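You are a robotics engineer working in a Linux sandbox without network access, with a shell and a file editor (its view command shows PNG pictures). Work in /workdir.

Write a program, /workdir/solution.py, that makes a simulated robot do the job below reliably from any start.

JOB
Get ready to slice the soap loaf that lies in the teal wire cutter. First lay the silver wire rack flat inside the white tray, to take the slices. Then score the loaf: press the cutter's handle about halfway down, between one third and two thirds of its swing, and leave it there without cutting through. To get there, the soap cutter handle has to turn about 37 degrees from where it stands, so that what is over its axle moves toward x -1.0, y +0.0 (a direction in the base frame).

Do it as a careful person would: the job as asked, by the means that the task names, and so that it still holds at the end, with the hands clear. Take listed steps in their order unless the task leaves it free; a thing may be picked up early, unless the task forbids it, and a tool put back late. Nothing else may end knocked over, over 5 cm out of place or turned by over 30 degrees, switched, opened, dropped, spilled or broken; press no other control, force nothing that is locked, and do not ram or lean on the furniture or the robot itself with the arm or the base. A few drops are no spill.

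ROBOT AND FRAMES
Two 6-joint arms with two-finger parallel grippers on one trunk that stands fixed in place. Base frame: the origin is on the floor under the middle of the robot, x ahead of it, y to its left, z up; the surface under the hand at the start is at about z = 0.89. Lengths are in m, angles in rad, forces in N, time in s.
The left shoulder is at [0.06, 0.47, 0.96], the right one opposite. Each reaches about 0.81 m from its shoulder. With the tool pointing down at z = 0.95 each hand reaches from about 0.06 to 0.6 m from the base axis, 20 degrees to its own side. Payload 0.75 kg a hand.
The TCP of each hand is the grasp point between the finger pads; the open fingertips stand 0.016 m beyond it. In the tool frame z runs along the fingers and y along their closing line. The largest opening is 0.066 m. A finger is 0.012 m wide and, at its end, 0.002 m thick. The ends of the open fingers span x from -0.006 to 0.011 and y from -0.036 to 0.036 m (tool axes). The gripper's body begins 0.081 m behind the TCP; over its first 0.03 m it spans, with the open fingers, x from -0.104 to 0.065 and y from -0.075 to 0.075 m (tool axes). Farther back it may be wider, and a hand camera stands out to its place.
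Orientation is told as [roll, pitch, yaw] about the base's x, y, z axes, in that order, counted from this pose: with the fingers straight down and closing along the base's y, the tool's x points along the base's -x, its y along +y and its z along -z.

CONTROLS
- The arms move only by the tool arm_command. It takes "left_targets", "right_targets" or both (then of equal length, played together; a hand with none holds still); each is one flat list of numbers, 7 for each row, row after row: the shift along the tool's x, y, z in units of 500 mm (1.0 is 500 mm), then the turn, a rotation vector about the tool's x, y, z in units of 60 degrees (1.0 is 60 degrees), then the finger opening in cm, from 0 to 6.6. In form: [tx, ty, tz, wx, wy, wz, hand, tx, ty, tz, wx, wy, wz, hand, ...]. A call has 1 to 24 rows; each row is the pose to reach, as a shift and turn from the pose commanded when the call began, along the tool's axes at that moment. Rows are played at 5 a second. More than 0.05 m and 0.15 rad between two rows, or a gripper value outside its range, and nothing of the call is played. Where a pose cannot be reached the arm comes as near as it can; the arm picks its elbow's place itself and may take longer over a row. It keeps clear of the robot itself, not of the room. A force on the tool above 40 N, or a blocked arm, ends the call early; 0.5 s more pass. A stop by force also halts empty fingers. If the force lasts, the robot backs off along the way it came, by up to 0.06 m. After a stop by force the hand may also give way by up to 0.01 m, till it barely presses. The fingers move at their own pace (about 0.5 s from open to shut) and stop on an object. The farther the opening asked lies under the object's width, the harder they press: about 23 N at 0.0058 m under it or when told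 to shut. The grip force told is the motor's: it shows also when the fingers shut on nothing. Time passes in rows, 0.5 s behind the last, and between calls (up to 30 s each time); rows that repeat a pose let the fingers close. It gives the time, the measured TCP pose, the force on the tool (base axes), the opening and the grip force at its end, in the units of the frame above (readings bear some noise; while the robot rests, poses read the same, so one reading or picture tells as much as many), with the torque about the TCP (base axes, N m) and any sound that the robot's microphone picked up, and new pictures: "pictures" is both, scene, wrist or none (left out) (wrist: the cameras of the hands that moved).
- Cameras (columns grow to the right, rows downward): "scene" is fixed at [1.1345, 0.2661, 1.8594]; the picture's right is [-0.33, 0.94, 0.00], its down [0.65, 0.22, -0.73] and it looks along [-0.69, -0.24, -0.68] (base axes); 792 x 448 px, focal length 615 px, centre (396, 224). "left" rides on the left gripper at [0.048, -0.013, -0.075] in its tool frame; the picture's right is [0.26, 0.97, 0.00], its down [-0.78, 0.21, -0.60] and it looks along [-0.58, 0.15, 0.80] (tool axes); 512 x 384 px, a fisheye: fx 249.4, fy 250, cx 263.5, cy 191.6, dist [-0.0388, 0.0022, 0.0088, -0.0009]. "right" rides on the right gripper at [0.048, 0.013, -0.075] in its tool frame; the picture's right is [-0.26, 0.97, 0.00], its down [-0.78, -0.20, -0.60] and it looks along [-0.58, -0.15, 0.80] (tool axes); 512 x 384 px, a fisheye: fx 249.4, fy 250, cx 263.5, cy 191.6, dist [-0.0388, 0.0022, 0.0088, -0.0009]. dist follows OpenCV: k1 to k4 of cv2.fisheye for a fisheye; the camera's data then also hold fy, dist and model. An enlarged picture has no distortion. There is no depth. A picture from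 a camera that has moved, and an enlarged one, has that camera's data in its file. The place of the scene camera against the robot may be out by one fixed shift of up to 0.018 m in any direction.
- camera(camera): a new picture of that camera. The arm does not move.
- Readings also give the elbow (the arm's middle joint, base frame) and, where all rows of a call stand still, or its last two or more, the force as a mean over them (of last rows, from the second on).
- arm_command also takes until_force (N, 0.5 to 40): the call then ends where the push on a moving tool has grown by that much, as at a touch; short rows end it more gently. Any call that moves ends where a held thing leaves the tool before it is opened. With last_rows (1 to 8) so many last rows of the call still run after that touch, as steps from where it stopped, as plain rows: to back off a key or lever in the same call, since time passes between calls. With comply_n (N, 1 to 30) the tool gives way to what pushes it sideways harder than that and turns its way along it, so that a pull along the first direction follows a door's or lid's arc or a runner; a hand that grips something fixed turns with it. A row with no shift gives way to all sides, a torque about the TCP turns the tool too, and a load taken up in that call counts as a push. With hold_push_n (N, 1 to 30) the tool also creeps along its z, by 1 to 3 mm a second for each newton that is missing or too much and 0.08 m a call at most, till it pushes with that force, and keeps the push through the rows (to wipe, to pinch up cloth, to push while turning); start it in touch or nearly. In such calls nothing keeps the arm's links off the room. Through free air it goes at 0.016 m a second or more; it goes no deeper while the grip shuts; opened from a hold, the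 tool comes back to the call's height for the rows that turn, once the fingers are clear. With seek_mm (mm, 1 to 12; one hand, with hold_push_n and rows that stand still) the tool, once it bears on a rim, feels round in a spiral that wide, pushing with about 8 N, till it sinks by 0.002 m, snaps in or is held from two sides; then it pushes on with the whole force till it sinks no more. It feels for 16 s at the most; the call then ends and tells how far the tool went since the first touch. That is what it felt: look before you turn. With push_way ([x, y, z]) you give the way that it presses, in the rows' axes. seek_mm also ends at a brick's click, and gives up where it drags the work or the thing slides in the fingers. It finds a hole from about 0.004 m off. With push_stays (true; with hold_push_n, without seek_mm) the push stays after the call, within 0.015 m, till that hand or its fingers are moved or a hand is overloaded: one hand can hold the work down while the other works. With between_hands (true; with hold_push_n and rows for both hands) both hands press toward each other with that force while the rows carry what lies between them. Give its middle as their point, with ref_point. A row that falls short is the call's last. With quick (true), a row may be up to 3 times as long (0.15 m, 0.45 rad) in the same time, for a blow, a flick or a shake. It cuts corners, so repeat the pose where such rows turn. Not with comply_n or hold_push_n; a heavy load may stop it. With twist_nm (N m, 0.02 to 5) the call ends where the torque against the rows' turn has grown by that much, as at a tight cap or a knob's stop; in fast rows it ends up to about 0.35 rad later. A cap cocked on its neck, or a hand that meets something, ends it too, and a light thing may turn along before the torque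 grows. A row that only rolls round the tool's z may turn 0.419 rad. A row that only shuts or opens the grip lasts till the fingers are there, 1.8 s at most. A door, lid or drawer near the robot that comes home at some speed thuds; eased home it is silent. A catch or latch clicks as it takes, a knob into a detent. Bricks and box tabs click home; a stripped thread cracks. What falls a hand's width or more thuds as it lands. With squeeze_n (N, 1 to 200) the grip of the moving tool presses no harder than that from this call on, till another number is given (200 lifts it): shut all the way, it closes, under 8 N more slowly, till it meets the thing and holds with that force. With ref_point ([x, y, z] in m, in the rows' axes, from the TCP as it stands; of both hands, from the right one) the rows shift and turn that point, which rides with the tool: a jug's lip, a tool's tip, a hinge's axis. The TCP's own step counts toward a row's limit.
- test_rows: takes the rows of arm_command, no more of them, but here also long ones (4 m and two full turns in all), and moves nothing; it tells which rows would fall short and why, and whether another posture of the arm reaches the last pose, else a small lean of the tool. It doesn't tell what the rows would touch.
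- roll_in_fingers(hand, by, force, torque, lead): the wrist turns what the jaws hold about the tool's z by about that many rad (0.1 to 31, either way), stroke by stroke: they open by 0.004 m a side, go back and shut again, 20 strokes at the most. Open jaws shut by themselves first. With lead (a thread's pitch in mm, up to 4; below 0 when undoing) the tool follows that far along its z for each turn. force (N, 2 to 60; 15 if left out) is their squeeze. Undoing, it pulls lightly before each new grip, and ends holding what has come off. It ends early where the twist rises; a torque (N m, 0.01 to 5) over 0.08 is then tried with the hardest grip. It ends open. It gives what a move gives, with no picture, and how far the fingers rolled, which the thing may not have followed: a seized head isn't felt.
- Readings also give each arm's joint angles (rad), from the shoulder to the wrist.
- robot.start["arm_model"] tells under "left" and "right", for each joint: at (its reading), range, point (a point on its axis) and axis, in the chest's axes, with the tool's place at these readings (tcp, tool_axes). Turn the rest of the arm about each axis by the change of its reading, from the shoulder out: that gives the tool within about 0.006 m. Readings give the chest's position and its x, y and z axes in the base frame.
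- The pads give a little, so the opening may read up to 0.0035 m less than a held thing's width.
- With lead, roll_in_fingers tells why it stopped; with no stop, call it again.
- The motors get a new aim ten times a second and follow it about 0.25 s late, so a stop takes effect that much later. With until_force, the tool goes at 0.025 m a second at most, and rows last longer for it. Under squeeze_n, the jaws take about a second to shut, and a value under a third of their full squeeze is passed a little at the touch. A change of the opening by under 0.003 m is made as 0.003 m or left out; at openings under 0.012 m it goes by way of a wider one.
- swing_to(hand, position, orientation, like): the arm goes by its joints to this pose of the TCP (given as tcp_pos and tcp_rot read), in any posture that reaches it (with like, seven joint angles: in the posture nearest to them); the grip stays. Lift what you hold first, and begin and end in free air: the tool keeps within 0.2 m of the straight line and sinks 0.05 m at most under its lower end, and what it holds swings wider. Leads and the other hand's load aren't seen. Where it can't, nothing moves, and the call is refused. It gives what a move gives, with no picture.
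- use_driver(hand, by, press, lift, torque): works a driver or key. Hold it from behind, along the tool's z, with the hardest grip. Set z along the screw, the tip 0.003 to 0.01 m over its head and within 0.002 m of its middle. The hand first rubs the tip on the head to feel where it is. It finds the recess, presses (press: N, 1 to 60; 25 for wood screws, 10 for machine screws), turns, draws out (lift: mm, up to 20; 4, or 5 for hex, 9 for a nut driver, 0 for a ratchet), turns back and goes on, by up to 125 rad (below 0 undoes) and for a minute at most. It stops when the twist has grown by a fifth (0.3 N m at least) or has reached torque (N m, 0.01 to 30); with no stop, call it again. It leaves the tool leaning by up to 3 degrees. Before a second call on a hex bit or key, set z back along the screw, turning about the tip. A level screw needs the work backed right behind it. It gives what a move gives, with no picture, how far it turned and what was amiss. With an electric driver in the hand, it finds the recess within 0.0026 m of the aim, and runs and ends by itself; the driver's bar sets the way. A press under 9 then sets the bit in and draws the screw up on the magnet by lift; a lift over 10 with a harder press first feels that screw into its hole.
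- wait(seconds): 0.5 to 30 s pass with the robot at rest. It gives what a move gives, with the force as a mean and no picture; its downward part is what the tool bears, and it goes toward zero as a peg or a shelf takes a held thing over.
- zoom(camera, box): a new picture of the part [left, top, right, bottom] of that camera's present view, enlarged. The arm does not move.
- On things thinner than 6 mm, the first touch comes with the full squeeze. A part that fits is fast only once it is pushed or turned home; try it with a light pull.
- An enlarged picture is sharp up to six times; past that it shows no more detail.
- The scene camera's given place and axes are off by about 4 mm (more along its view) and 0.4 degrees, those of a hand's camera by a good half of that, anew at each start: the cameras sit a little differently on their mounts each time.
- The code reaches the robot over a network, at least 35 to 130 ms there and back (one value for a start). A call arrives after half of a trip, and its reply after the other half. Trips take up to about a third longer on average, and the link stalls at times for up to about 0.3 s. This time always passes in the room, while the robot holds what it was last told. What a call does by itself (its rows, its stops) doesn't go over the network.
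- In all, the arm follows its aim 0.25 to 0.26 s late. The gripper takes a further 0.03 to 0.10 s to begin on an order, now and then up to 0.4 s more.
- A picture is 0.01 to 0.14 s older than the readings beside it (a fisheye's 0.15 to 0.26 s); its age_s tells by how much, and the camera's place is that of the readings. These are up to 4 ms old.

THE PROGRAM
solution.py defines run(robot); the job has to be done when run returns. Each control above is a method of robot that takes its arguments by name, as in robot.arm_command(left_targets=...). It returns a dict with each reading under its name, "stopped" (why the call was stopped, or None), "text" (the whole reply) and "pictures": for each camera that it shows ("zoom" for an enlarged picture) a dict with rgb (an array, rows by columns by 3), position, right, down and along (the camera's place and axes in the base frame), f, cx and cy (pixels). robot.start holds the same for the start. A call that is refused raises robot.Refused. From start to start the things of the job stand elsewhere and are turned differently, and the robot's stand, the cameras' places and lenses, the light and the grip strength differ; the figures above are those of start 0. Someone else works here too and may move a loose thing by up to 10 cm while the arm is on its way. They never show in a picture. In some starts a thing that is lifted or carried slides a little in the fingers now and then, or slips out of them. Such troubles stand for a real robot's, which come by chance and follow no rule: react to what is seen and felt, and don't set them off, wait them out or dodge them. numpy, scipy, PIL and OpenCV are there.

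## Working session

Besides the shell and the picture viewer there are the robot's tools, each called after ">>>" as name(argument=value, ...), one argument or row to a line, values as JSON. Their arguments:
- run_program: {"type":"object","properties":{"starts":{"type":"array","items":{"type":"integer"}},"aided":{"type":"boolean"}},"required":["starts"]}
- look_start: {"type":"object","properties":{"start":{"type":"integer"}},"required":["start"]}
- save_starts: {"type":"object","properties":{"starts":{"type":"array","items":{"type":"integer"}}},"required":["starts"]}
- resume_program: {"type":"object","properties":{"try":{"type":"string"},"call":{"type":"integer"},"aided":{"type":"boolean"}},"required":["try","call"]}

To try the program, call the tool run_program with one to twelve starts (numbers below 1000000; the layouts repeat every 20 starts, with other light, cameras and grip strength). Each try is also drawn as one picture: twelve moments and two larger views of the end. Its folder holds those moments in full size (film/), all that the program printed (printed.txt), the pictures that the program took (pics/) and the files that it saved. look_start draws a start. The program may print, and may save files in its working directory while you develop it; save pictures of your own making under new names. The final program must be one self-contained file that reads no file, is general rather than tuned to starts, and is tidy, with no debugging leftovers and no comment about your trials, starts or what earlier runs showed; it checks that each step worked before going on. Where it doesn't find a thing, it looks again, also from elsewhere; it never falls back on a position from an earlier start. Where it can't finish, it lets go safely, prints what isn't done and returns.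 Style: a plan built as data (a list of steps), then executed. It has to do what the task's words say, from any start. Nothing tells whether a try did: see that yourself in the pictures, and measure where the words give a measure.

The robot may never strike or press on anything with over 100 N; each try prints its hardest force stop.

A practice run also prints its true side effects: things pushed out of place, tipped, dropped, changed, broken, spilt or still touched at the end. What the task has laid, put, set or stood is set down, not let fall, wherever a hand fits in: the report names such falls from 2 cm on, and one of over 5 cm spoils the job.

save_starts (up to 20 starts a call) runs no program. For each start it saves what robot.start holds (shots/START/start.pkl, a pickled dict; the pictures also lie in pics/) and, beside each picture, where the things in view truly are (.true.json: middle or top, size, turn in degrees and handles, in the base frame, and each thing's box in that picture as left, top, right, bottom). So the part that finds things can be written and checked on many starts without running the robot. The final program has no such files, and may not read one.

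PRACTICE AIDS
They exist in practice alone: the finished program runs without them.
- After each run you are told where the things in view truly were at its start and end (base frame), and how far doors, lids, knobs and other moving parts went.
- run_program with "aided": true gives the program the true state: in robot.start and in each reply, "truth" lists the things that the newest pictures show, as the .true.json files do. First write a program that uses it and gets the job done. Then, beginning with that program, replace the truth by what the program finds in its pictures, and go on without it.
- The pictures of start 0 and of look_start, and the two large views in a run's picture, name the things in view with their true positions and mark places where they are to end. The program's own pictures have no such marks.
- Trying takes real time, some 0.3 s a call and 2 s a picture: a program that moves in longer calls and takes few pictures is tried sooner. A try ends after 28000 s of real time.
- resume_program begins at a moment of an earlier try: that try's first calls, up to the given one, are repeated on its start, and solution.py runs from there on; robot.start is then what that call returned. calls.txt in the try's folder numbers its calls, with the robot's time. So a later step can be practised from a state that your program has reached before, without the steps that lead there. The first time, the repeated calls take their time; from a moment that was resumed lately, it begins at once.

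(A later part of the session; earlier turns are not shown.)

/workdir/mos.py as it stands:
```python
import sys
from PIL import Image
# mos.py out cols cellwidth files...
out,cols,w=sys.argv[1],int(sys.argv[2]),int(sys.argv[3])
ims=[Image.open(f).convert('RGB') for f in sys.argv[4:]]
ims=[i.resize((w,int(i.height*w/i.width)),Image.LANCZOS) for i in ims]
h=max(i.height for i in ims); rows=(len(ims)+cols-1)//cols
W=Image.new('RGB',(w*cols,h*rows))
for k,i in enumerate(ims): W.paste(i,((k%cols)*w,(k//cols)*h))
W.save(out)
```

>>> run_program(
  starts=[0,1,5],
)

```text
start 0: the program ran to its end; ended at 203 s after 83 calls; force stops 0; side effects: none; picture: runs/007_start0/film.png
truly, at the start (base frame, m): wire drying rack middle [0.649, -0.273, 0.901], turned -99.0 degrees; white drying tray top [0.39, -0.25, 0.894], turned 90.0 degrees; soap cutter handle middle [0.636, 0.15, 1.049], turned to 74.0 degrees (shut 0.0, open 74.0); alcohol spray bottle trigger middle [0.38, -0.559, 1.07], turned to -0.0 degrees (shut 0.0, open 20.0); alcohol spray bottle middle [0.38, -0.59, 1.002], turned -90.0 degrees; soap loaf middle [0.442, 0.554, 0.939], turned -166.0 degrees; soap loaf middle [0.471, 0.461, 0.939], turned -166.0 degrees; drying tray middle [0.39, -0.25, 0.901], turned 90.0 degrees; scrap tub middle [0.4, 0.79, 0.93], turned 93.0 degrees; soap loaf middle [0.519, 0.153, 0.954], turned 90.0 degrees
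truly, at the end (base frame, m): wire drying rack middle [0.724, -0.298, 0.901], turned -99.0 degrees; white drying tray top [0.39, -0.25, 0.894], turned 90.0 degrees; soap cutter handle middle [0.636, 0.15, 1.049], turned to 74.0 degrees (shut 0.0, open 74.0); drying tray middle [0.39, -0.25, 0.901], turned 90.0 degrees; soap loaf middle [0.442, 0.554, 0.939], turned -166.0 degrees; soap loaf middle [0.471, 0.461, 0.939], turned -166.0 degrees; first wire peg middle [0.559, 0.013, 1.138], turned to 0.0 degrees (shut 0.0, open 360.0); alcohol spray bottle trigger middle [0.38, -0.559, 1.07], turned to -0.0 degrees (shut 0.0, open 20.0); alcohol spray bottle middle [0.38, -0.59, 1.002], turned -90.0 degrees; scrap tub middle [0.4, 0.79, 0.93], turned 93.0 degrees; soap loaf middle [0.519, 0.153, 0.954], turned 90.0 degrees; wire soap cutter middle [0.474, 0.15, 0.922], turned 90.0 degrees
truly, parts that move: soap cutter handle turns from 0 (shut) to 74 (open) degrees: 74 at the start, 74 to 74 on the way, 74 at the end; alcohol spray bottle trigger turns from 0 (shut) to 20 (open) degrees: -0 at the start, -0 to -0 on the way, -0 at the end; first wire peg turns from 0 (shut) to 360 (open) degrees: 0 at the start, 0 to 0 on the way, 0 at the end; kitchen scale tare button slides from 0 (shut) to 2 (open) mm: -0 at the start, -0 to -0 on the way, -0 at the end; ninth wire peg turns from 0 (shut) to 360 (open) degrees: 0 at the start, 0 to 0 on the way, 0 at the end
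Trouble: the rack has moved
Trouble: the right arm was stopped: it fell short
Trouble: the right arm was stopped: it fell short
Trouble: the right arm was stopped: it fell short
Trouble: the right arm was stopped: it fell short
Trouble: the right arm was stopped: it fell short
Trouble: the right arm was stopped: it fell short
Trouble: the right arm was stopped: it fell short
Not done: lay the wire rack flat inside the tray; press the cutter's handle halfway down

start 1: the program ran to its end; ended at 227 s after 88 calls; force stops 0; side effects: none; picture: runs/007_start1/film.png
truly, at the start (base frame, m): wire drying rack middle [0.697, -0.253, 0.901], turned -92.0 degrees; white drying tray top [0.39, -0.3, 0.894], turned 90.0 degrees; soap cutter handle middle [0.636, 0.1, 1.049], turned to 74.0 degrees (shut 0.0, open 74.0); alcohol spray bottle trigger middle [0.38, -0.609, 1.07], turned to -0.0 degrees (shut 0.0, open 20.0); soap loaf middle [0.442, 0.504, 0.939], turned -166.0 degrees; alcohol spray bottle middle [0.38, -0.64, 1.002], turned -90.0 degrees; soap loaf middle [0.471, 0.411, 0.939], turned -166.0 degrees; drying tray middle [0.39, -0.3, 0.901], turned 90.0 degrees; scrap tub middle [0.4, 0.74, 0.93], turned 93.0 degrees
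truly, at the end (base frame, m): wire drying rack middle [0.697, -0.253, 0.901], turned -92.0 degrees; white drying tray top [0.39, -0.3, 0.894], turned 90.0 degrees; soap cutter handle middle [0.636, 0.1, 1.049], turned to 74.0 degrees (shut 0.0, open 74.0); drying tray middle [0.39, -0.3, 0.901], turned 90.0 degrees; soap loaf middle [0.442, 0.504, 0.939], turned -166.0 degrees; soap loaf middle [0.471, 0.411, 0.939], turned -166.0 degrees; alcohol spray bottle trigger middle [0.38, -0.609, 1.07], turned to -0.0 degrees (shut 0.0, open 20.0); first wire peg middle [0.559, -0.037, 1.138], turned to 0.0 degrees (shut 0.0, open 360.0); alcohol spray bottle middle [0.38, -0.64, 1.002], turned -90.0 degrees; scrap tub middle [0.4, 0.74, 0.93], turned 93.0 degrees; soap loaf middle [0.519, 0.103, 0.954], turned 90.0 degrees
truly, parts that move: soap cutter handle turns from 0 (shut) to 74 (open) degrees: 74 at the start, 74 to 74 on the way, 74 at the end; alcohol spray bottle trigger turns from 0 (shut) to 20 (open) degrees: -0 at the start, -0 to -0 on the way, -0 at the end; first wire peg turns from 0 (shut) to 360 (open) degrees: 0 at the start, 0 to 0 on the way, 0 at the end; kitchen scale tare button slides from 0 (shut) to 2 (open) mm: -0 at the start, -0 to -0 on the way, -0 at the end; ninth wire peg turns from 0 (shut) to 360 (open) degrees: 0 at the start, 0 to 0 on the way, 0 at the end; eighth wire peg turns from 0 (shut) to 360 (open) degrees: -0 at the start, -0 to -0 on the way, -0 at the end
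Trouble: the right arm was stopped: it fell short
Trouble: the right arm was stopped: it fell short
Trouble: the right arm was stopped: it fell short
Trouble: the right arm was stopped: it fell short
Trouble: the right arm was stopped: it fell short
Trouble: the right arm was stopped: it fell short
Trouble: the right arm was stopped: it fell short
Trouble: the right arm was stopped: it fell short
Not done: lay the wire rack flat inside the tray; press the cutter's handle halfway down

start 5: the program ran to its end; ended at 366 s after 159 calls; force stops 1, the hardest at 40 N; side effects: wire drying rack was let fall 3 cm into its place; picture: runs/007_start5/film.png
truly, at the start (base frame, m): wire drying rack middle [0.706, -0.147, 0.901], turned -53.0 degrees; white drying tray top [0.39, -0.2, 0.894], turned 90.0 degrees; soap cutter handle middle [0.636, 0.2, 1.049], turned to 74.0 degrees (shut 0.0, open 74.0); alcohol spray bottle trigger middle [0.38, -0.509, 1.07], turned to -0.0 degrees (shut 0.0, open 20.0); alcohol spray bottle middle [0.38, -0.54, 1.002], turned -90.0 degrees; soap loaf middle [0.471, 0.511, 0.939], turned -166.0 degrees; eleventh wire peg middle [0.559, 0.348, 1.138], turned to -0.0 degrees (shut 0.0, open 360.0); soap loaf middle [0.442, 0.604, 0.939], turned -166.0 degrees; tenth wire peg middle [0.559, 0.32, 1.138], turned to -0.0 degrees (shut 0.0, open 360.0); ninth wire peg middle [0.559, 0.291, 1.138], turned to 0.0 degrees (shut 0.0, open 360.0); eighth wire peg middle [0.559, 0.263, 1.138], turned to -0.0 degrees (shut 0.0, open 360.0); seventh wire peg middle [0.559, 0.234, 1.138], turned to -0.0 degrees (shut 0.0, open 360.0); sixth wire peg middle [0.559, 0.205, 1.138], turned to 0.0 degrees (shut 0.0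, open 360.0); drying tray middle [0.39, -0.2, 0.901], turned 90.0 degrees; fifth wire peg middle [0.559, 0.177, 1.138], turned to 0.0 degrees (shut 0.0, open 360.0); soap loaf middle [0.519, 0.203, 0.954], turned 90.0 degrees
truly, at the end (base frame, m): wire drying rack middle [0.662, -0.169, 0.901], turned -67.0 degrees; white drying tray top [0.39, -0.2, 0.894], turned 90.0 degrees; soap cutter handle middle [0.636, 0.2, 1.049], turned to 74.0 degrees (shut 0.0, open 74.0); drying tray middle [0.39, -0.2, 0.901], turned 90.0 degrees; soap loaf middle [0.471, 0.511, 0.939], turned -166.0 degrees; eleventh wire peg middle [0.559, 0.348, 1.138], turned to -0.0 degrees (shut 0.0, open 360.0); soap loaf middle [0.442, 0.604, 0.939], turned -166.0 degrees; tenth wire peg middle [0.559, 0.32, 1.138], turned to -0.0 degrees (shut 0.0, open 360.0); alcohol spray bottle trigger middle [0.38, -0.509, 1.07], turned to -0.0 degrees (shut 0.0, open 20.0); ninth wire peg middle [0.559, 0.291, 1.138], turned to 0.0 degrees (shut 0.0, open 360.0); first wire peg middle [0.559, 0.063, 1.138], turned to 0.0 degrees (shut 0.0, open 360.0); eighth wire peg middle [0.559, 0.263, 1.138], turned to -0.0 degrees (shut 0.0, open 360.0); second wire peg middle [0.559, 0.091, 1.138], turned to -0.0 degrees (shut 0.0, open 360.0); seventh wire peg middle [0.559, 0.234, 1.138], turned to -0.0 degrees (shut 0.0, open 360.0); alcohol spray bottle middle [0.38, -0.54, 1.002], turned -90.0 degrees; third wire peg middle [0.559, 0.12, 1.138], turned to -0.0 degrees (shut 0.0, open 360.0)
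truly, parts that move: soap cutter handle turns from 0 (shut) to 74 (open) degrees: 74 at the start, 74 to 74 on the way, 74 at the end; alcohol spray bottle trigger turns from 0 (shut) to 20 (open) degrees: -0 at the start, -0 to -0 on the way, -0 at the end; eleventh wire peg turns from 0 (shut) to 360 (open) degrees: -0 at the start, -0 to -0 on the way, -0 at the end; tenth wire peg turns from 0 (shut) to 360 (open) degrees: -0 at the start, -0 to -0 on the way, -0 at the end; ninth wire peg turns from 0 (shut) to 360 (open) degrees: 0 at the start, 0 to 0 on the way, 0 at the end; eighth wire peg turns from 0 (shut) to 360 (open) degrees: -0 at the start, -0 to -0 on the way, -0 at the end; seventh wire peg turns from 0 (shut) to 360 (open) degrees: -0 at the start, -0 to -0 on the way, -0 at the end; sixth wire peg turns from 0 (shut) to 360 (open) degrees: 0 at the start, 0 to 0 on the way, 0 at the end
Trouble: the right arm was stopped: it fell short
Trouble: the hand's camera does not see the rack
Trouble: the rack is slipping from the fingers
Trouble: the right arm was stopped: it fell short
Trouble: the right arm was stopped: it fell short
Trouble: the right arm was stopped: it fell short
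Trouble: the right arm was stopped: it fell short
Not done: lay the wire rack flat inside the tray; press the cutter's handle halfway down
```

```bash
cd /workdir; head -42 runs/007_start0/log.txt | cut -c1-420; echo ......; head -14 runs/007_start1/log.txt | cut -c1-420
```

```text
cutter [0.6054 0.1477 0.9231 rpy [-0.  -0.   0.5]] 75.8 (0.51, 0.77)
tray [0.4050 -0.2471 0.9110 rpy [ 0.   0.  90.4]] [0.4070 -0.2443 0.9110 rpy [ 0.  -0.  90.4]] ([9.7, 4.9, 13.5, 14.9], 0.94)
rack in scene [0.6608 -0.2692 0.9103 rpy [  1.9   1.3 -99.2]] (114.7, 118, 19.9) beyond rim 0.214
== reach_over_rack
plan (True, -1, 0, -3, 7, -1, 0.069, 0.089) [0.4070 -0.2443 0.9145 rpy [ 0.   0.  90.4]]
  r t=9.4 aim [ 0.509 -0.259  1.044] off [-3. -0. -1.] [-1. -0.  0.] d=0.541 F=[-20.  -9.  -9.] w=0.066 
  r t=11.2 aim [ 0.585 -0.27   1.018] off [-2.  0. -1.] [-1.  0.  0.] d=0.586 F=[-30. -11. -11.] w=0.066 
rack [0.6567 -0.2677 0.9155 rpy [  3.    0.2 -97.7]] (93.8, 99, 16.6)
plan (True, -1, 0, 0, 7, -1, 0.07, 0.083) [0.4070 -0.2443 0.9145 rpy [ 0.   0.  90.4]]
  r t=14.1 aim [ 0.591 -0.263  0.991] off [ 1. -1.  3.] [-0. -0. -0.] d=0.586 F=[-3. -2.  4.] w=0.066 
rack [0.6555 -0.2670 0.9152 rpy [  2.8  -0.  -97.6]] (90.3, 95, 15.6)
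plan (True, -1, 0, 0, 7, -1, 0.07, 0.082) [0.4070 -0.2443 0.9145 rpy [ 0.   0.  90.4]]
== enter_rack
  r t=18.0 aim [ 0.606 -0.256  0.951] off [-1. -2. -2.] [-0.  1. -0.] d=0.587 F=[-30. -13.  -6.] w=0.0371 
rack [0.6951 -0.2770 0.9318 rpy [ -3.7  -1.7 -98.8]] (27.0, 44, 4.1)
TROUBLE the rack has moved
  r t=23.5 aim [ 0.596 -0.257  1.009] off [-0. -2. -2.] [-0.  0. -0.] d=0.600 F=[-29. -13. -11.] w=0.0371 
  r t=28.8 aim [ 0.371 -0.32   1.171] off [ 5.  4. -7.] [-1.  1. -0.] d=0.538 F=[17.  9. 14.] w=0.0371 
  r t=30.8 aim [ 0.3   -0.471  1.193] off [ 5. -0. -3.] [-0.  0. -0.] d=0.496 F=[14.  2. 12.] w=0.0371 
cutter [0.6059 0.1474 0.9237 rpy [-0.1 -0.   0.5]] 75.8 (0.54, 0.77)
tray [0.4050 -0.2470 0.9110 rpy [ 0.   0.  90.3]] [0.4070 -0.2444 0.9110 rpy [ 0.  -0.  90.4]] ([9.5, 6.0, 13.3, 15.0], 0.94)
rack in scene [0.7346 -0.2933 0.9103 rpy [  2.2   1.3 -98.6]] (108.0, 111, 16.9) beyond rim 0.286
== reach_over_rack
plan (True, -1, 0, -15, 19, 1, 0.042, 0.157) [0.4070 -0.2444 0.9145 rpy [ 0.   0.  90.4]]
  r t=41.8 aim [ 0.435 -0.251  1.073] off [-5. -2. -2.] [-1.  1.  0.] d=0.452 F=[-13.  -7.  -7.] w=0.066 
  r t=44.5 aim [ 0.66  -0.305  1.016] off [-1.  1. -3.] [-0.  1. -0.] d=0.586 F=[-33.  -6. -10.] w=0.066 
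rack [0.7316 -0.2895 0.9204 rpy [  4.2   0.9 -97.3]] (72.9, 75, 9.4)
plan (True, -1, 0, -18, 16, 1, 0.037, 0.161) [0.4070 -0.2444 0.9145 rpy [ 0.   0.  90.4]]
  r t=47.5 aim [ 0.668 -0.302  0.994] off [-1.  0. -1.] [-1.  0. -0.] d=0.586 F=[-24.  -4.  -5.] w=0.066 
rack [0.7301 -0.2903 0.9197 rpy [  4.2   0.7 -97.6]] (72.7, 75, 9.3)
plan (True, -1, 0, -18, 16, -1, 0.046, 0.116) [0.4070 -0.2444 0.9145 rpy [ 0.   0.  90.4]]
  r t=55.1 aim [ 0.417 -0.247  1.077] off [ 4.  1. -9.] [-1.  1. -0.] d=0.442 F=[15.  8.  5.] w=0.066 
  r t=58.5 aim [ 0.666 -0.295  0.995] off [-1.  0. -2.] [-0.  1. -0.] d=0.586 F=[-32.  -7.  -8.] w=0.066 
rack [0.7307 -0.2977 0.9181 rpy [  3.7  -0.4 -98.1]] (78.8, 81, 10.2)
plan (True, -1, 0, -18, 16, 1, 0.037, 0.159) [0.4070 -0.2444 0.9145 rpy [ 0.   0.  90.4]]
  r t=64.4 aim [ 0.417 -0.246  1.077] off [ 91. -14. -43.] [ 21.  17. -56.] d=0.446 F=[19.  8.  4.] w=0.066  right hand out of reach, approached as far as the arm can: row 16 (row 16: joint 6 at its end (1 is at the shoulder); short by 0.005 m and 0.07 rad)
TROUBLE the right arm was stopped: it fell short
  r t=66.2 aim [ 0.492 -0.273  1.09 ] off [-3.  0. -5.] [-0.  1.  0.] d=0.503 F=[ -0.   0. -10.] w=0.066 
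  r t=68.3 aim [ 0.407 -0.244  1.143] off [ -6.   1. -59.] [  22.   11. -115.] d=0.556 F=[-1.  0. -8.] w=0.066  right hand out of reach, approached as far as the arm can: row 8 (row 8: joint 6 at its end (1 is at the shoulder); short by 0.003 m and 0.07 rad)
  r t=70.7 aim [ 0.492 -0.273  1.14 ] off [-4. -3. 12.] [ 1. -1.  0.] d=0.535 F=[-18.  -7. -15.] w=0.066 
  r t=73.1 aim [ 0.407 -0.244  1.08 ] off [3. 1. 4.] [ 0. -0. -0.] d=0.449 F=[16.  9.  8.] w=0.066 
  r t=74.5 aim [ 0.407 -0.244  1.129] off [ -1.   2. -44.] [ 17.   9. -89.] d=0.534 F=[ 0. -0. -9.] w=0.066  right hand out of reach, approached as far as the arm can: row 4 (row 4: joint 6 at its end (1 is at the shoulder); short by 0.004 m and 0.122 rad)
......
cutter [0.6075 0.0903 0.9293 rpy [ 0.   0.  -0.1]] 73.4 (0.77, 0.93)
tray [0.3954 -0.3073 0.9110 rpy [ 0.   0.  90.2]] [0.4043 -0.3082 0.9110 rpy [ 0.   0.  90.3]] ([3.2, 9.8, 14.8, 14.7], 1.0)
rack in scene [0.7050 -0.2589 0.9101 rpy [  0.9  -2.2 -90.8]] (113.6, 118, 19.8) beyond rim 0.243
== reach_over_rack
plan (True, -1, 0, -15, 16, 1, 0.044, 0.109) [0.4043 -0.3082 0.9145 rpy [ 0.   0.  90.3]]
  r t=9.8 aim [ 0.516 -0.293  1.049] off [-2. -4. -2.] [-0.  0.  0.] d=0.503 F=[-14.  -4.  -6.] w=0.0661 
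  r t=11.8 aim [ 0.628 -0.279  1.018] off [ 2.  1. -3.] [-0.  0.  0.] d=0.586 F=[-28.  -7.  -9.] w=0.0661 
rack [0.6997 -0.2480 0.9146 rpy [  0.6  -2.1 -92.4]] (70.8, 73, 8.7)
plan (True, -1, 0, -15, 16, 1, 0.044, 0.095) [0.4043 -0.3082 0.9145 rpy [ 0.   0.  90.3]]
  r t=15.0 aim [ 0.635 -0.263  0.993] off [ 1. -2.  3.] [-0. -0.  0.] d=0.586 F=[ 3. -0.  6.] w=0.0661 
rack [0.6992 -0.2475 0.9144 rpy [  1.1  -1.9 -92.3]] (70.6, 72, 8.8)
plan (True, -1, 0, -15, 16, -1, 0.049, 0.049) [0.4043 -0.3082 0.9145 rpy [ 0.   0.  90.3]]
  r t=19.8 aim [ 0.413 -0.306  1.077] off [136.  24. -66.] [-29. -21.  98.] d=0.440 F=[20.  6.  4.] w=0.0661  right hand out of reach, approached as far as the arm can: row 10 (row 10: joint 6 at its end (1 is at the shoulder); short by 0.005 m and 0.052 rad)
TROUBLE the right arm was stopped: it fell short
```

```bash
cd /workdir && sed -n 1,135p runs/007_start5/log.txt | cut -c1-260 | grep -v "^cutter\|^tray "
```

```text
rack in scene [0.7094 -0.1529 0.9106 rpy [ -0.2  -0.4 -52.7]] (104.0, 118, 20.6) beyond rim 0.321
== reach_over_rack
plan (False, -1, 0, 15, 28, 1, 0.027, 0.116) [0.6294 -0.1929 0.9106 rpy [ -0.2  -0.4 -70.8]]
  r t=9.9 aim [ 0.528 -0.202  1.044] off [-5.  0. -1.] [-1.  0.  0.] d=0.513 F=[-14. -10.  -5.] w=0.0659 
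  r t=11.9 aim [ 0.637 -0.196  1.016] off [ 0.  1. -4.] [-1.  0. -0.] d=0.586 F=[-28. -15.  -9.] w=0.0659 
rack [0.7058 -0.1547 0.9096 rpy [ -2.2  -0.1 -54.9]] (69.8, 74, 10.3)
plan (False, -1, 0, 0, 31, -1, 0.03, 0.101) [0.6458 -0.2147 0.9096 rpy [ -2.2  -0.1 -71.8]]
  r t=19.1 aim [ 0.393 -0.21   1.08 ] off [  5.   3. -10.] [-1.  1. -0.] d=0.440 F=[13.  9.  4.] w=0.0659 
  r t=22.0 aim [ 0.643 -0.194  0.986] off [-2.  1. -2.] [-1.  0. -0.] d=0.586 F=[-29. -12.  -8.] w=0.0659 
rack [0.7066 -0.1482 0.9084 rpy [ -1.7   0.2 -54.7]] (88.8, 96, 13.9)
plan (False, -1, 0, 3, 31, -1, 0.029, 0.076) [0.6266 -0.1682 0.9084 rpy [ -1.7   0.2 -71.7]]
== enter_rack
  r t=26.5 aim [ 0.644 -0.185  0.941] off [ 1. -2.  3.] [-0. -0.  0.] d=0.573 F=[5. 1. 6.] w=0.0159 
rack [0.7066 -0.1469 0.9081 rpy [ -1.    0.3 -54.3]] (63.5, 66, 8.7)
   miss [-1.3  1.3 15.6] lean [  3. -30. -60.]
  r t=30.4 aim [ 0.649 -0.181  0.927] off [-1. -4. -0.] [-1.  1.  0.] d=0.576 F=[-25. -12.  -2.] w=0.0159 
rack [0.7068 -0.1462 0.9088 rpy [ -1.    0.1 -54.6]] (58.8, 61, 7.7)
   miss [-0.9 -4.9  5.5] lean [  3. -29. -60.]
  r t=34.1 aim [ 0.655 -0.176  0.924] off [ 1. -4. -2.] [-1.  0.  0.] d=0.582 F=[-28. -15.  -3.] w=0.0159 
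rack [0.7067 -0.1459 0.9092 rpy [ -0.9   0.2 -54.6]] (55.2, 58, 7.0)
   miss [-0.6  1.  -2.5] lean [  3. -30. -60.]
  r t=38.1 aim [ 0.66  -0.172  0.91 ] off [ 0. -3. -3.] [-1.  1.  0.] d=0.585 F=[-26. -14.  -1.] w=0.0163 
rack [0.7062 -0.1453 0.9097 rpy [ -1.2   0.  -54.8]] (50.7, 55, 7.0)
   miss [-0.1 -1.  -1.1] lean [  3. -30. -60.]
== pinch_rack
  r t=41.9 aim [ 0.66  -0.172  0.91 ] off [ 1. -2. -3.] [-0.  0.  0.] d=0.585 F=[-12.  -6.   2.] w=0.0 
rack [0.6968 -0.1326 0.9105 rpy [ -2.   -0.4 -55.6]] (38.7, 39, 3.0)
pinched 0.0 0.003 [-0.0123 -0.0476 0.0236 rpy [149.3  -2.2   0.8]]
== match_frames
offset [-0.0128  0.0183 -0.    ] [0.7096 -0.1509 0.9105 rpy [ -0.    0.  -52.8]] (105.9, 118, 21.1)
== move_rack
  r t=46.9 aim [ 0.66  -0.173  0.918] off [ 0. -2. -5.] [-1.  0. -0.] d=0.588 F=[-30. -15.  -5.] w=0.0 
  r t=48.7 aim [ 0.619 -0.185  0.92 ] off [  3.  -2. -17.] [-1.  1. -0.] d=0.549 F=[25. 12.  3.] w=0.0 
  r t=49.9 aim [ 0.619 -0.185  0.932] off [ -0.  -4. -28.] [-1.  2. -0.] d=0.552 F=[ 0. -1. -8.] w=0.0 
  r t=51.1 aim [ 0.619 -0.185  0.943] off [ -1.  -3. -33.] [-2.  3. -0.] d=0.555 F=[-0. -1. -9.] w=0.0 
  r t=52.6 aim [ 0.58  -0.196  0.948] off [  1.  -3. -23.] [-2.  2. -0.] d=0.521 F=[20. 12. -1.] w=0.0 
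  r t=54.4 aim [ 0.58  -0.196  0.918] off [ 1. -2. -5.] [-1.  0. -0.] d=0.513 F=[10.  5.  3.] w=0.0 
  r t=56.3 aim [ 0.58  -0.196  0.892] off [ 1. -2. 15.] [-0. -0. -1.] d=0.506 F=[-6. -4. -3.] w=0.0 stopped in row 7 (right hand): the force on the tool changed by as much as was asked; the commanded pose now lies on the row's line, as far along as the tool go
height -0.0025
  r t=58.3 aim [ 0.581 -0.198  0.907] off [0. 0. 1.] [ 0. -0. -0.] d=0.511 F=[1. 2. 0.] w=0.0137 
  r t=60.0 aim [ 0.558 -0.203  0.961] off [  3.   0. -11.] [-1.  1.  0.] d=0.505 F=[16.  8. -2.] w=0.0141 
  r t=65.4 aim [ 0.38  -0.192  1.16 ] off [-2. -1.  8.] [-0. -0.  1.] d=0.584 F=[-18. -15. -18.] w=0.0141 
  r t=68.2 aim [ 0.3   -0.471  1.193] off [ 7. -1.  2.] [0. 0. 1.] d=0.496 F=[12.  2.  8.] w=0.0141 
rack in scene [0.6355 -0.1903 0.9106 rpy [ -0.   -0.4 -69.5]] (92.3, 118, 20.6) beyond rim 0.221
== reach_over_rack
plan (True, -1, 0, 0, 10, -1, 0.067, 0.093) [0.3801 -0.1915 0.9145 rpy [ 0.   0.  91.2]]
  r t=79.2 aim [ 0.38  -0.192  1.085] off [ 0.  2. -3.] [-1.  1.  0.] d=0.510 F=[13. 14.  9.] w=0.0659 
  r t=82.0 aim [ 0.551 -0.199  1.02 ] off [-3.  1.  6.] [-0. -0.  0.] d=0.586 F=[-26. -14. -11.] w=0.0659 
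rack [0.6342 -0.1882 0.9099 rpy [ -0.6  -0.6 -71.7]] (78.7, 87, 12.2)
plan (True, -1, 0, 0, 10, -1, 0.067, 0.094) [0.3801 -0.1915 0.9145 rpy [ 0.   0.  91.2]]
  r t=85.1 aim [ 0.569 -0.208  0.99 ] off [-1.  0.  6.] [-0.  0.  1.] d=0.586 F=[-17.  -8.  -4.] w=0.0659 
rack [0.6337 -0.1860 0.9115 rpy [ -1.4  -1.6 -72.1]] (84.8, 91, 15.6)
plan (True, -1, 0, -6, 10, 1, 0.063, 0.148) [0.3801 -0.1915 0.9145 rpy [ 0.   0.  91.2]]
  r t=91.0 aim [ 0.388 -0.192  1.076] off [ 78.  -5. -43.] [  8.   6. -71.] d=0.504 F=[18. 12.  5.] w=0.0659  right hand out of reach, approached as far as the arm can: row 15 (row 15: joint 6 at its end (1 is at the shoulder); short by 0.007 m and 0.122 rad)
TROUBLE the right arm was stopped: it fell short
  r t=92.8 aim [ 0.458 -0.201  1.092] off [-2. -1. -3.] [-0.  0.  0.] d=0.554 F=[-1. -2. -9.] w=0.0659 
  r t=94.9 aim [ 0.38  -0.192  1.149] off [ -3.   1. -60.] [  11.    2. -121.] d=0.573 F=[12. 11.  5.] w=0.0659  right hand out of reach, approached as far as the arm can: row 8 (row 8: joint 6 at its end (1 is at the shoulder); short by 0.004 m and 0.105 rad)
  r t=97.1 aim [ 0.458 -0.201  1.142] off [-6. -1.  9.] [ 1. -1.  0.] d=0.585 F=[-20. -13. -18.] w=0.0659 
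  r t=99.3 aim [ 0.38  -0.192  1.08 ] off [-2. -1. -1.] [-0.  0.  0.] d=0.502 F=[15. 12.  8.] w=0.0659 
  r t=100.5 aim [ 0.38  -0.192  1.133] off [ -4.   0. -51.] [  8.   2. -93.] d=0.556 F=[ -1.  -3. -10.] w=0.0659  right hand out of reach, approached as far as the arm can: row 3 (row 3: joint 6 at its end (1 is at the shoulder); short by 0.004 m and 0.087 rad
rack in scene [0.6355 -0.1903 0.9106 rpy [  0.   -0.4 -69.5]] (91.7, 118, 20.3) beyond rim 0.221
== reach_over_rack
plan (True, -1, 0, 0, 10, -1, 0.067, 0.092) [0.3801 -0.1915 0.9145 rpy [ 0.   0.  91.2]]
  r t=111.3 aim [ 0.527 -0.198  1.028] off [-3.  0. 11.] [ 1. -1.  1.] d=0.572 F=[-21. -13. -10.] w=0.0659 
  r t=112.7 aim [ 0.551 -0.199  1.02 ] off [-2.  1. 13.] [ 1. -1.  1.] d=0.586 F=[-26. -14. -12.] w=0.0659 
rack [0.6338 -0.1923 0.9127 rpy [ -1.7   0.5 -71.1]] (79.3, 87, 10.4)
plan (True, -1, 0, -3, 10, -1, 0.065, 0.1) [0.3801 -0.1915 0.9145 rpy [ 0.   0.  91.2]]
  r t=115.8 aim [ 0.568 -0.216  0.994] off [-2.  2. 13.] [ 1. -1.  1.] d=0.586 F=[-15.  -7.  -2.] w=0.0659 
rack [0.6331 -0.1864 0.9105 rpy [ -1.4  -1.3 -71.9]] (84.8, 92, 14.3)
plan (True, -1, 0, -6, 10, -1, 0.063, 0.101) [0.3801 -0.1915 0.9145 rpy [ 0.   0.  91.2]]
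== enter_rack
  r t=119.9 aim [ 0.585 -0.201  0.949] off [-0.  1. 13.] [ 1. -1.  0.] d=0.588 F=[-23. -12.  -3.] w=0.037 
rack [0.6336 -0.1850 0.9111 rpy [ -1.3  -0.9 -71.7]] (68.8, 71, 10.9)
   miss [ 3.9  3.  25.7] lean [ -6. -11. -78.]
  r t=123.9 aim [ 0.587 -0.203  0.923] off [ 2.  5. 18.] [ 1. -1.  1.] d=0.582 F=[4. 2. 6.] w=0.037 
rack [0.6335 -0.1849 0.9115 rpy [ -1.6  -0.8 -71.6]] (64.2, 69, 10.3)
   miss [ 2.8  4.3 10.8] lean [ -6. -12. -77.]
  r t=127.6 aim [ 0.585 -0.205  0.911] off [ 1.  5. 11.] [ 1. -1.  1.] d=0.576 F=[11.  6.  5.] w=0.037 
rack [0.6334 -0.1835 0.9112 rpy [ -1.4  -1.1 -71.6]] (54.7, 60, 9.8)
   miss [-0.7 -2.1 -6.8] lean [ -6. -11. -78.]
  r t=131.2 aim [ 0.586 -0.205  0.919] off [-0.  5.  6.] [ 0. -0.  1.] d=0.579 F=[-16.  -8.  -5.] w=0.037 
rack [0.6335 -0.1835 0.9113 rpy [ -1.5  -1.1 -71.7]] (55.6, 62, 9.8)
   miss [-0.3 -2.6 -4.7] lean [ -6. -11. -78.]
  r t=134.5 aim [ 0.588 -0.204  0.924] off [-1.  5. 10.] [ 1. -0.  1.] d=0.582 F=[-24. -11.  -6.] w=0.037 
rack [0.6334 -0.1838 0.9114 rpy [ -1.6  -1.1 -71.6]] (59.2, 64, 9.6)
   miss [0.5 0.3 3.3] lean [ -6. -11. -78.]
  r t=138.6 aim [ 0.591 -0.202  0.901] off [ 3.  5. 18.] [ 1. -1.  1.] d=0.579 F=[3. 2. 6.] w=0.037 
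rack [0.6333 -0.1829 0.9115 rpy [ -1.7  -1.2 -71.9]] (53.0, 61, 10.8)
   miss [-1.4  4.4  7.8] lean [ -6. -12. -77.]
  r t=142.4 aim [ 0.589 -0.202  0.893] off [ 4.  4. 17.] [ 1. -1.  0.] d=0.577 F=[7. 2. 8.] w=0.037 
rack [0.6346 -0.1826 0.9115 rpy [ -1.7  -1.1 -71.4]] (50.8, 58, 10.6)
   miss [-2.1  1.  -1. ] lean [ -6. -12. -77.]
== pinch_rack
  r t=146.7 aim [ 0.589 -0.202  0.893] off [ 3.  4. 16.] [ 1. -1.  0.] d=0.577 F=[-23. -10.   1.] w=0.0207 
rack [0.6303 -0.1689 0.9114 rpy [ -1.5  -0.7 -71.2]] (42.7, 51, 7.1)
pinched 0.0207 0.0245 [-0.0118 -0.0432 0.0083 rpy [168.7   5.7  -0.2]]
== match_frames
offset [-0.0065  0.0196  0.0009] [0.6367 -0.1885 0.9105 rpy [  0.   -0.  -69.5]] (98.6, 118, 21.0)
== move_rack
  r t=152.5 aim [ 0.593 -0.195  0.949] off [ 7.  3. 25.] [ 2. -3.  1.] d=0.594 F=[11.  4. 11.] w=0.0085 
TROUBLE the hand's camera does not see the rack
  r t=160.8 aim [ 0.593 -0.195  0.916] off [ 9.  5. 46.] [ 3. -5.  1.] d=0.584 F=[23.  8. 26.] w=0.0041 
  r t=162.1 aim [ 0.593 -0.195  0.889] off [11.  6. 73.] [ 3. -6.  1.] d=0.578 F=[-5. -1. -2.] w=0.003 stopped in row 5 (right hand): the force on the tool passed its limit at 40 N (the readings are from after the stop); the commanded pose is now the measured 
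height 0.0559
  r t=163.3 aim [ 0.603 -0.189  0.888] off [-0. -0. 74.] [0. 0. 0.] d=0.566 F=[-16.  -6.  -6.] w=0.0026 stopped in row 3 (right hand): the force on the tool changed by as much as was asked; the commanded pose now lies on the row's line, as far along as the too
height 0.0563
  r t=165.3 aim [ 0.603 -0.189  0.962] off [-0. -1.  1.] [-0.  0. -0.] d=0.587 F=[-12.  -6.  -4.] w=0.0355 
  r t=167.3 aim [ 0.591 -0.2    1.021] off [ -1.   2. -19.] [-1.  2.  0.] d=0.595 F=[ 1.  2. -8.] w=0.0355 
  r t=172.6 aim [ 0.386 -0.19   1.16 ] off [-4. -1.  7.] [-0. -1.  0.] d=0.588 F=[-18. -16. -19.] w=0.0355 
  r t=175.4 aim [ 0.3   -0.471  1.193] off [-2.  0.  0.] [ 0. -0. -0.] d=0.496 F=[11.  1.  6.] w=0.0355 
rack in scene [0.6516 -0.1821 0.9107 rpy [ -0.2  -0.6 -66. ]] (89.3, 118, 20.5) beyond rim 0.243
== reach_over_rack
plan (True, -1, 0, 0, 16, -1, 0.059, 0.092) [0.3864 -0.1903 0.9154 rpy [ 0.   0.  91.2]]
  r t=186.3 aim [ 0.386 -0.19   1.09 ] off [ 1.  3. -4.] [-1.  0. -0.] d=0.504 F=[13. 14.  8.] w=0.0659 
  r t=189.3 aim [ 0.572 -0.192  1.022] off [-3. -2.  7.] [-0. -0.  0.] d=0.586 F=[-26. -13. -11.] w=0.0659 
rack [0.6493 -0.1801 0.9100 rpy [ -0.9   0.2 -68. ]] (83.0, 91, 11.2)
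plan (True, -1, 0, 0, 16, -1, 0.059, 0.095) [0.3864 -0.1903 0.9154 rpy [ 0.   0.  91.2]]
  r t=192.4 aim [ 0.589 -0.201  0.991] off [-3. -1. 10.] [ 0. -1.  0.] d=0.586 F=[4. 3. 7.] w=0.0659 
rack [0.6493 -0.1782 0.9101 rpy [ -1.   -0.6 -68.4]] (84.0, 94, 13.7)
plan (True, -1, 0, 0, 16, -1, 0.059, 0.094) [0.3864 -0.1903 0.9154 rpy [ 0.   0.  91.2]]
== enter_rack
  r t=196.6 aim [ 0.598 -0.194  0.945] off [-0. -3. 11.] [ 0. -1.  0.] d=0.581 F=[5. 2. 7.] w=0.0359 
rack [0.6491 -0.1765 0.9111 rpy [ -1.3  -0.9 -68.6]] (72.2, 75, 11.1)
   miss [-1.6  2.7 22.9] lean [  0. -17. -73.]
  r t=200.6 aim [ 0.601 -0.191  0.923] off [ 0. -2. 10.] [ 0. -1.  0.] d=0.578 F=[-2. -2.  4.] w=0.0359 
```

```bash
cd /workdir && sed -n 135,190p runs/007_start5/log.txt | cut -c1-200 | grep -v "^cutter\|^tray "; grep -n "14[6-9]\.\|15[0-9]\.\|21[0-9]\.\|22[0-9]\.\|23[0-9]\." runs/007_start5/calls.txt | tr '\n' ' '; ls runs/007_start5/pics/*.png | xargs -n1 basename | tr '\n' ' '
```

```text
  r t=200.6 aim [ 0.601 -0.191  0.923] off [ 0. -2. 10.] [ 0. -1.  0.] d=0.578 F=[-2. -2.  4.] w=0.0359 
rack [0.6493 -0.1756 0.9107 rpy [ -1.   -0.5 -68.4]] (63.4, 68, 10.5)
   miss [-0.4  0.1  6.7] lean [  0. -17. -73.]
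  r t=204.2 aim [ 0.602 -0.19   0.916] off [-1. -3.  8.] [-0. -0.  0.] d=0.578 F=[-17.  -9.  -0.] w=0.0359 
rack [0.6495 -0.1756 0.9109 rpy [ -1.2  -0.6 -68.3]] (62.0, 66, 9.7)
   miss [-0.2 -2.1 -1.9] lean [  0. -16. -74.]
  r t=207.8 aim [ 0.603 -0.19   0.919] off [-1. -3.  7.] [-0. -0.  0.] d=0.580 F=[-26. -15.  -6.] w=0.0359 
rack [0.6495 -0.1755 0.9111 rpy [ -1.4  -0.9 -68.5]] (61.7, 67, 10.8)
   miss [-0.1  0.1 -1.1] lean [  0. -17. -73.]
  r t=211.8 aim [ 0.607 -0.188  0.904] off [-2. -2.  8.] [-0. -0.  0.] d=0.580 F=[-19. -10.   0.] w=0.0359 
rack [0.6491 -0.1745 0.9115 rpy [ -1.6  -1.1 -68.7]] (53.6, 59, 9.8)
   miss [-0.2 -1.   0.4] lean [ -0. -17. -73.]
== pinch_rack
  r t=215.5 aim [ 0.607 -0.188  0.904] off [-1. -2.  9.] [-0. -0.  0.] d=0.580 F=[-22. -13.  -1.] w=0.0215 
rack [0.6486 -0.1755 0.9114 rpy [ -1.2  -0.4 -68.1]] (46.0, 51, 8.8)
pinched 0.0215 0.024 [0.0048 -0.0423 0.0152 rpy [163.4  -0.6   0.1]]
== match_frames
offset [-0.0016  0.006   0.0009] [0.6502 -0.1815 0.9105 rpy [ -0.   -0.  -66.4]] (99.4, 118, 20.9)
== move_rack
  r t=221.0 aim [ 0.605 -0.188  0.953] off [ 2. -2.  2.] [ 0. -0. -0.] d=0.591 F=[-6. -3. -2.] w=0.0118 
rack [0.6379 -0.1632 0.9282 rpy [-10.4  -4.  -70.3]] (31.5, 56, 3.7)
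   slid [-16.3  14.1  22.3] [-9.8  3.7  1.2] 0.0118
TROUBLE the rack is slipping from the fingers
  r t=226.7 aim [ 0.605 -0.188  0.921] off [ 6. -0. 30.] [ 1. -3. -0.] d=0.582 F=[19.  9. 21.] w=0.0085 
  r t=228.2 aim [ 0.605 -0.188  0.894] off [10.  2. 67.] [ 2. -5.  0.] d=0.576 F=[-4. -1.  2.] w=0.0026 stopped in row 5 (right hand): the force on the tool changed by as much as was asked; the comman
height 0.0504
  r t=229.2 aim [ 0.615 -0.186  0.892] off [ 0.  0. 69.] [ 0. -0.  0.] d=0.565 F=[-7. -4. -3.] w=0.0019 stopped in row 2 (right hand): the force on the tool changed by as much as was asked; the comman
height 0.0511
  r t=231.2 aim [ 0.615 -0.186  0.961] off [-0. -1.  1.] [-0.  0.  0.] d=0.584 F=[-7. -4. -2.] w=0.0344 
  r t=233.2 aim [ 0.598 -0.192  1.019] off [  1.  -2. -21.] [-1.  2. -0.] d=0.588 F=[-1. -2. -9.] w=0.0344 
  r t=238.7 aim [ 0.391 -0.204  1.155] off [-5. -0.  5.] [ 0. -1.  0.] d=0.580 F=[-18. -13. -17.] w=0.0344 
  r t=241.6 aim [ 0.3   -0.471  1.193] off [ 2. -3. -1.] [ 1. -0. -0.] d=0.496 F=[13.  1. 10.] w=0.0344 
rack in scene [0.6662 -0.1752 0.9105 rpy [  0.3  -0.4 -66.6]] (86.1, 118, 20.7) beyond rim 0.257
== reach_over_rack
plan (False, -1, 0, 0, 16, -1, 0.056, 0.09) [0.6446 -0.2093 0.9113 rpy [  0.3  -0.4 -66.6]]
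  r t=253.3 aim [ 0.391 -0.204  1.09 ] off [-0.  3. -4.] [-1.  0. -0.] d=0.498 F=[15. 13.  8.] w=0.0655 
  r t=256.3 aim [ 0.581 -0.203  1.018] off [-1.  2.  5.] [ 0. -1. -0.] d=0.586 F=[-27. -14. -10.] w=0.0655 
rack [0.6637 -0.1718 0.9097 rpy [ -1.2  -1.1 -69.3]] (86.2, 96, 14.0)
plan (False, -1, 0, -12, 16, 1, 0.047, 0.148) [0.6437 -0.2118 0.9097 rpy [ -1.2  -1.1 -69.3]]
  r t=261.2 aim [ 0.391 -0.204  1.08 ] off [ 94.   2. -36.] [ 17.  16. -82.] d=0.480 F=[18. 10.  4.] w=0.0655  right hand out of reach, approached as far as the arm can: row 13 (row 13: joint 6 at its
TROUBLE the right arm was stopped: it fell short
  r t=263.0 aim [ 0.471 -0.213  1.1  ] off [-3.  0. -5.] [-0.  0.  0.] d=0.527 F=[-0.  0. -9.] w=0.0655 
  r t=265.1 aim [ 0.391 -0.204  1.149] off [ -2.  -1. -63.] [  21.    9. -123.] d=0.572 F=[13.  9.  7.] w=0.0655  right hand out of reach, approached as far as the arm can: row 8 (row 8: joint 6 at it
  r t=267.3 aim [ 0.471 -0.213  1.15 ] off [-8.  0.  8.] [ 1. -1.  1.] d=0.560 F=[-16.  -9. -16.] w=0.0655 
  r t=269.7 aim [ 0.391 -0.204  1.08 ] off [-2.  0.  1.] [-0.  0.  0.] d=0.468 F=[13. 10.  7.] w=0.0655 
  r t=270.9 aim [ 0.391 -0.204  1.133] off [ -5.   2. -49.] [ 16.   7. -93.] d=0.550 F=[-2. -2. -8.] w=0.0655  right hand out of reach, approached as far as the arm can: row 3 (row 3: joint 6 at its e
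rack in scene [0.6662 -0.1752 0.9105 rpy [  0.2  -0.4 -66.6]] (85.5, 118, 20.9) beyond rim 0.257
== reach_over_rack
plan (False, -1, 0, 0, 16, -1, 0.056, 0.09) [0.6446 -0.2093 0.9113 rpy [  0.2  -0.4 -66.6]]
  r t=282.5 aim [ 0.581 -0.203  1.018] off [-1.  2. 12.] [ 1. -1.  0.] d=0.586 F=[-26. -13. -12.] w=0.0655 
  r t=283.7 aim [ 0.581 -0.203  1.018] off [-0.  2. 12.] [ 1. -1.  0.] d=0.586 F=[-26. -13. -11.] w=0.0655 
66:66 146.7 s arm_command 67:67 146.8 s camera 68:68 148.9 s zoom 69:69 149.4 s zoom 70:70 152.5 s arm_command 71:71 152.6 s camera 94:94 211.8 s arm_command 95:95 211.9 s camera 96:96 215.5 s arm_command 97:97 215.6 s camera 98:98 217.7 s zoom 99:99 218.1 s zoom 100:100 221.0 s arm_command 101:101 221.1 s camera 102:102 226.7 s arm_command 103:103 228.2 s arm_command 104:104 229.2 s arm_command 105:105 231.2 s arm_command 106:106 233.2 s arm_command 107:107 238.7 s arm_command 000_left.png 000_right.png 000_scene.png 001_scene.png 002_zoom.png 006_right.png 010_right.png 013_right.png 015_right.png 018_right.png 020_right.png 023_right.png 024_zoom.png 025_zoom.png 041_scene.png 042_zoom.png 046_right.png 049_right.png 058_scene.png 059_zoom.png 063_right.png 065_right.png 068_right.png 070_right.png 073_right.png 075_right.png 078_right.png 080_right.png 083_right.png 085_right.png 086_zoom.png 087_zoom.png 090_right.png 100_scene.png 101_zoom.png 105_right.png 107_right.png 110_right.png 112_right.png 114_right.png 117_right.png 119_right.png 121_right.png 122_zoom.png 123_zoom.png 126_right.png 135_scene.png 136_zoom.png 140_right.png 148_scene.png 149_zoom.png 152_right.png 160_scene.png 161_zoom.png 164_right.png 172_scene.png 173_zoom.png 176_right.png 184_scene.png 185_zoom.png 
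```

```bash
cd /workdir && R=runs/007_start5/pics; python mos.py m0.png 3 640 $R/085_right.png $R/086_zoom.png $R/090_right.png $R/121_right.png $R/123_zoom.png $R/126_right.png
```

```text
(no output)
```

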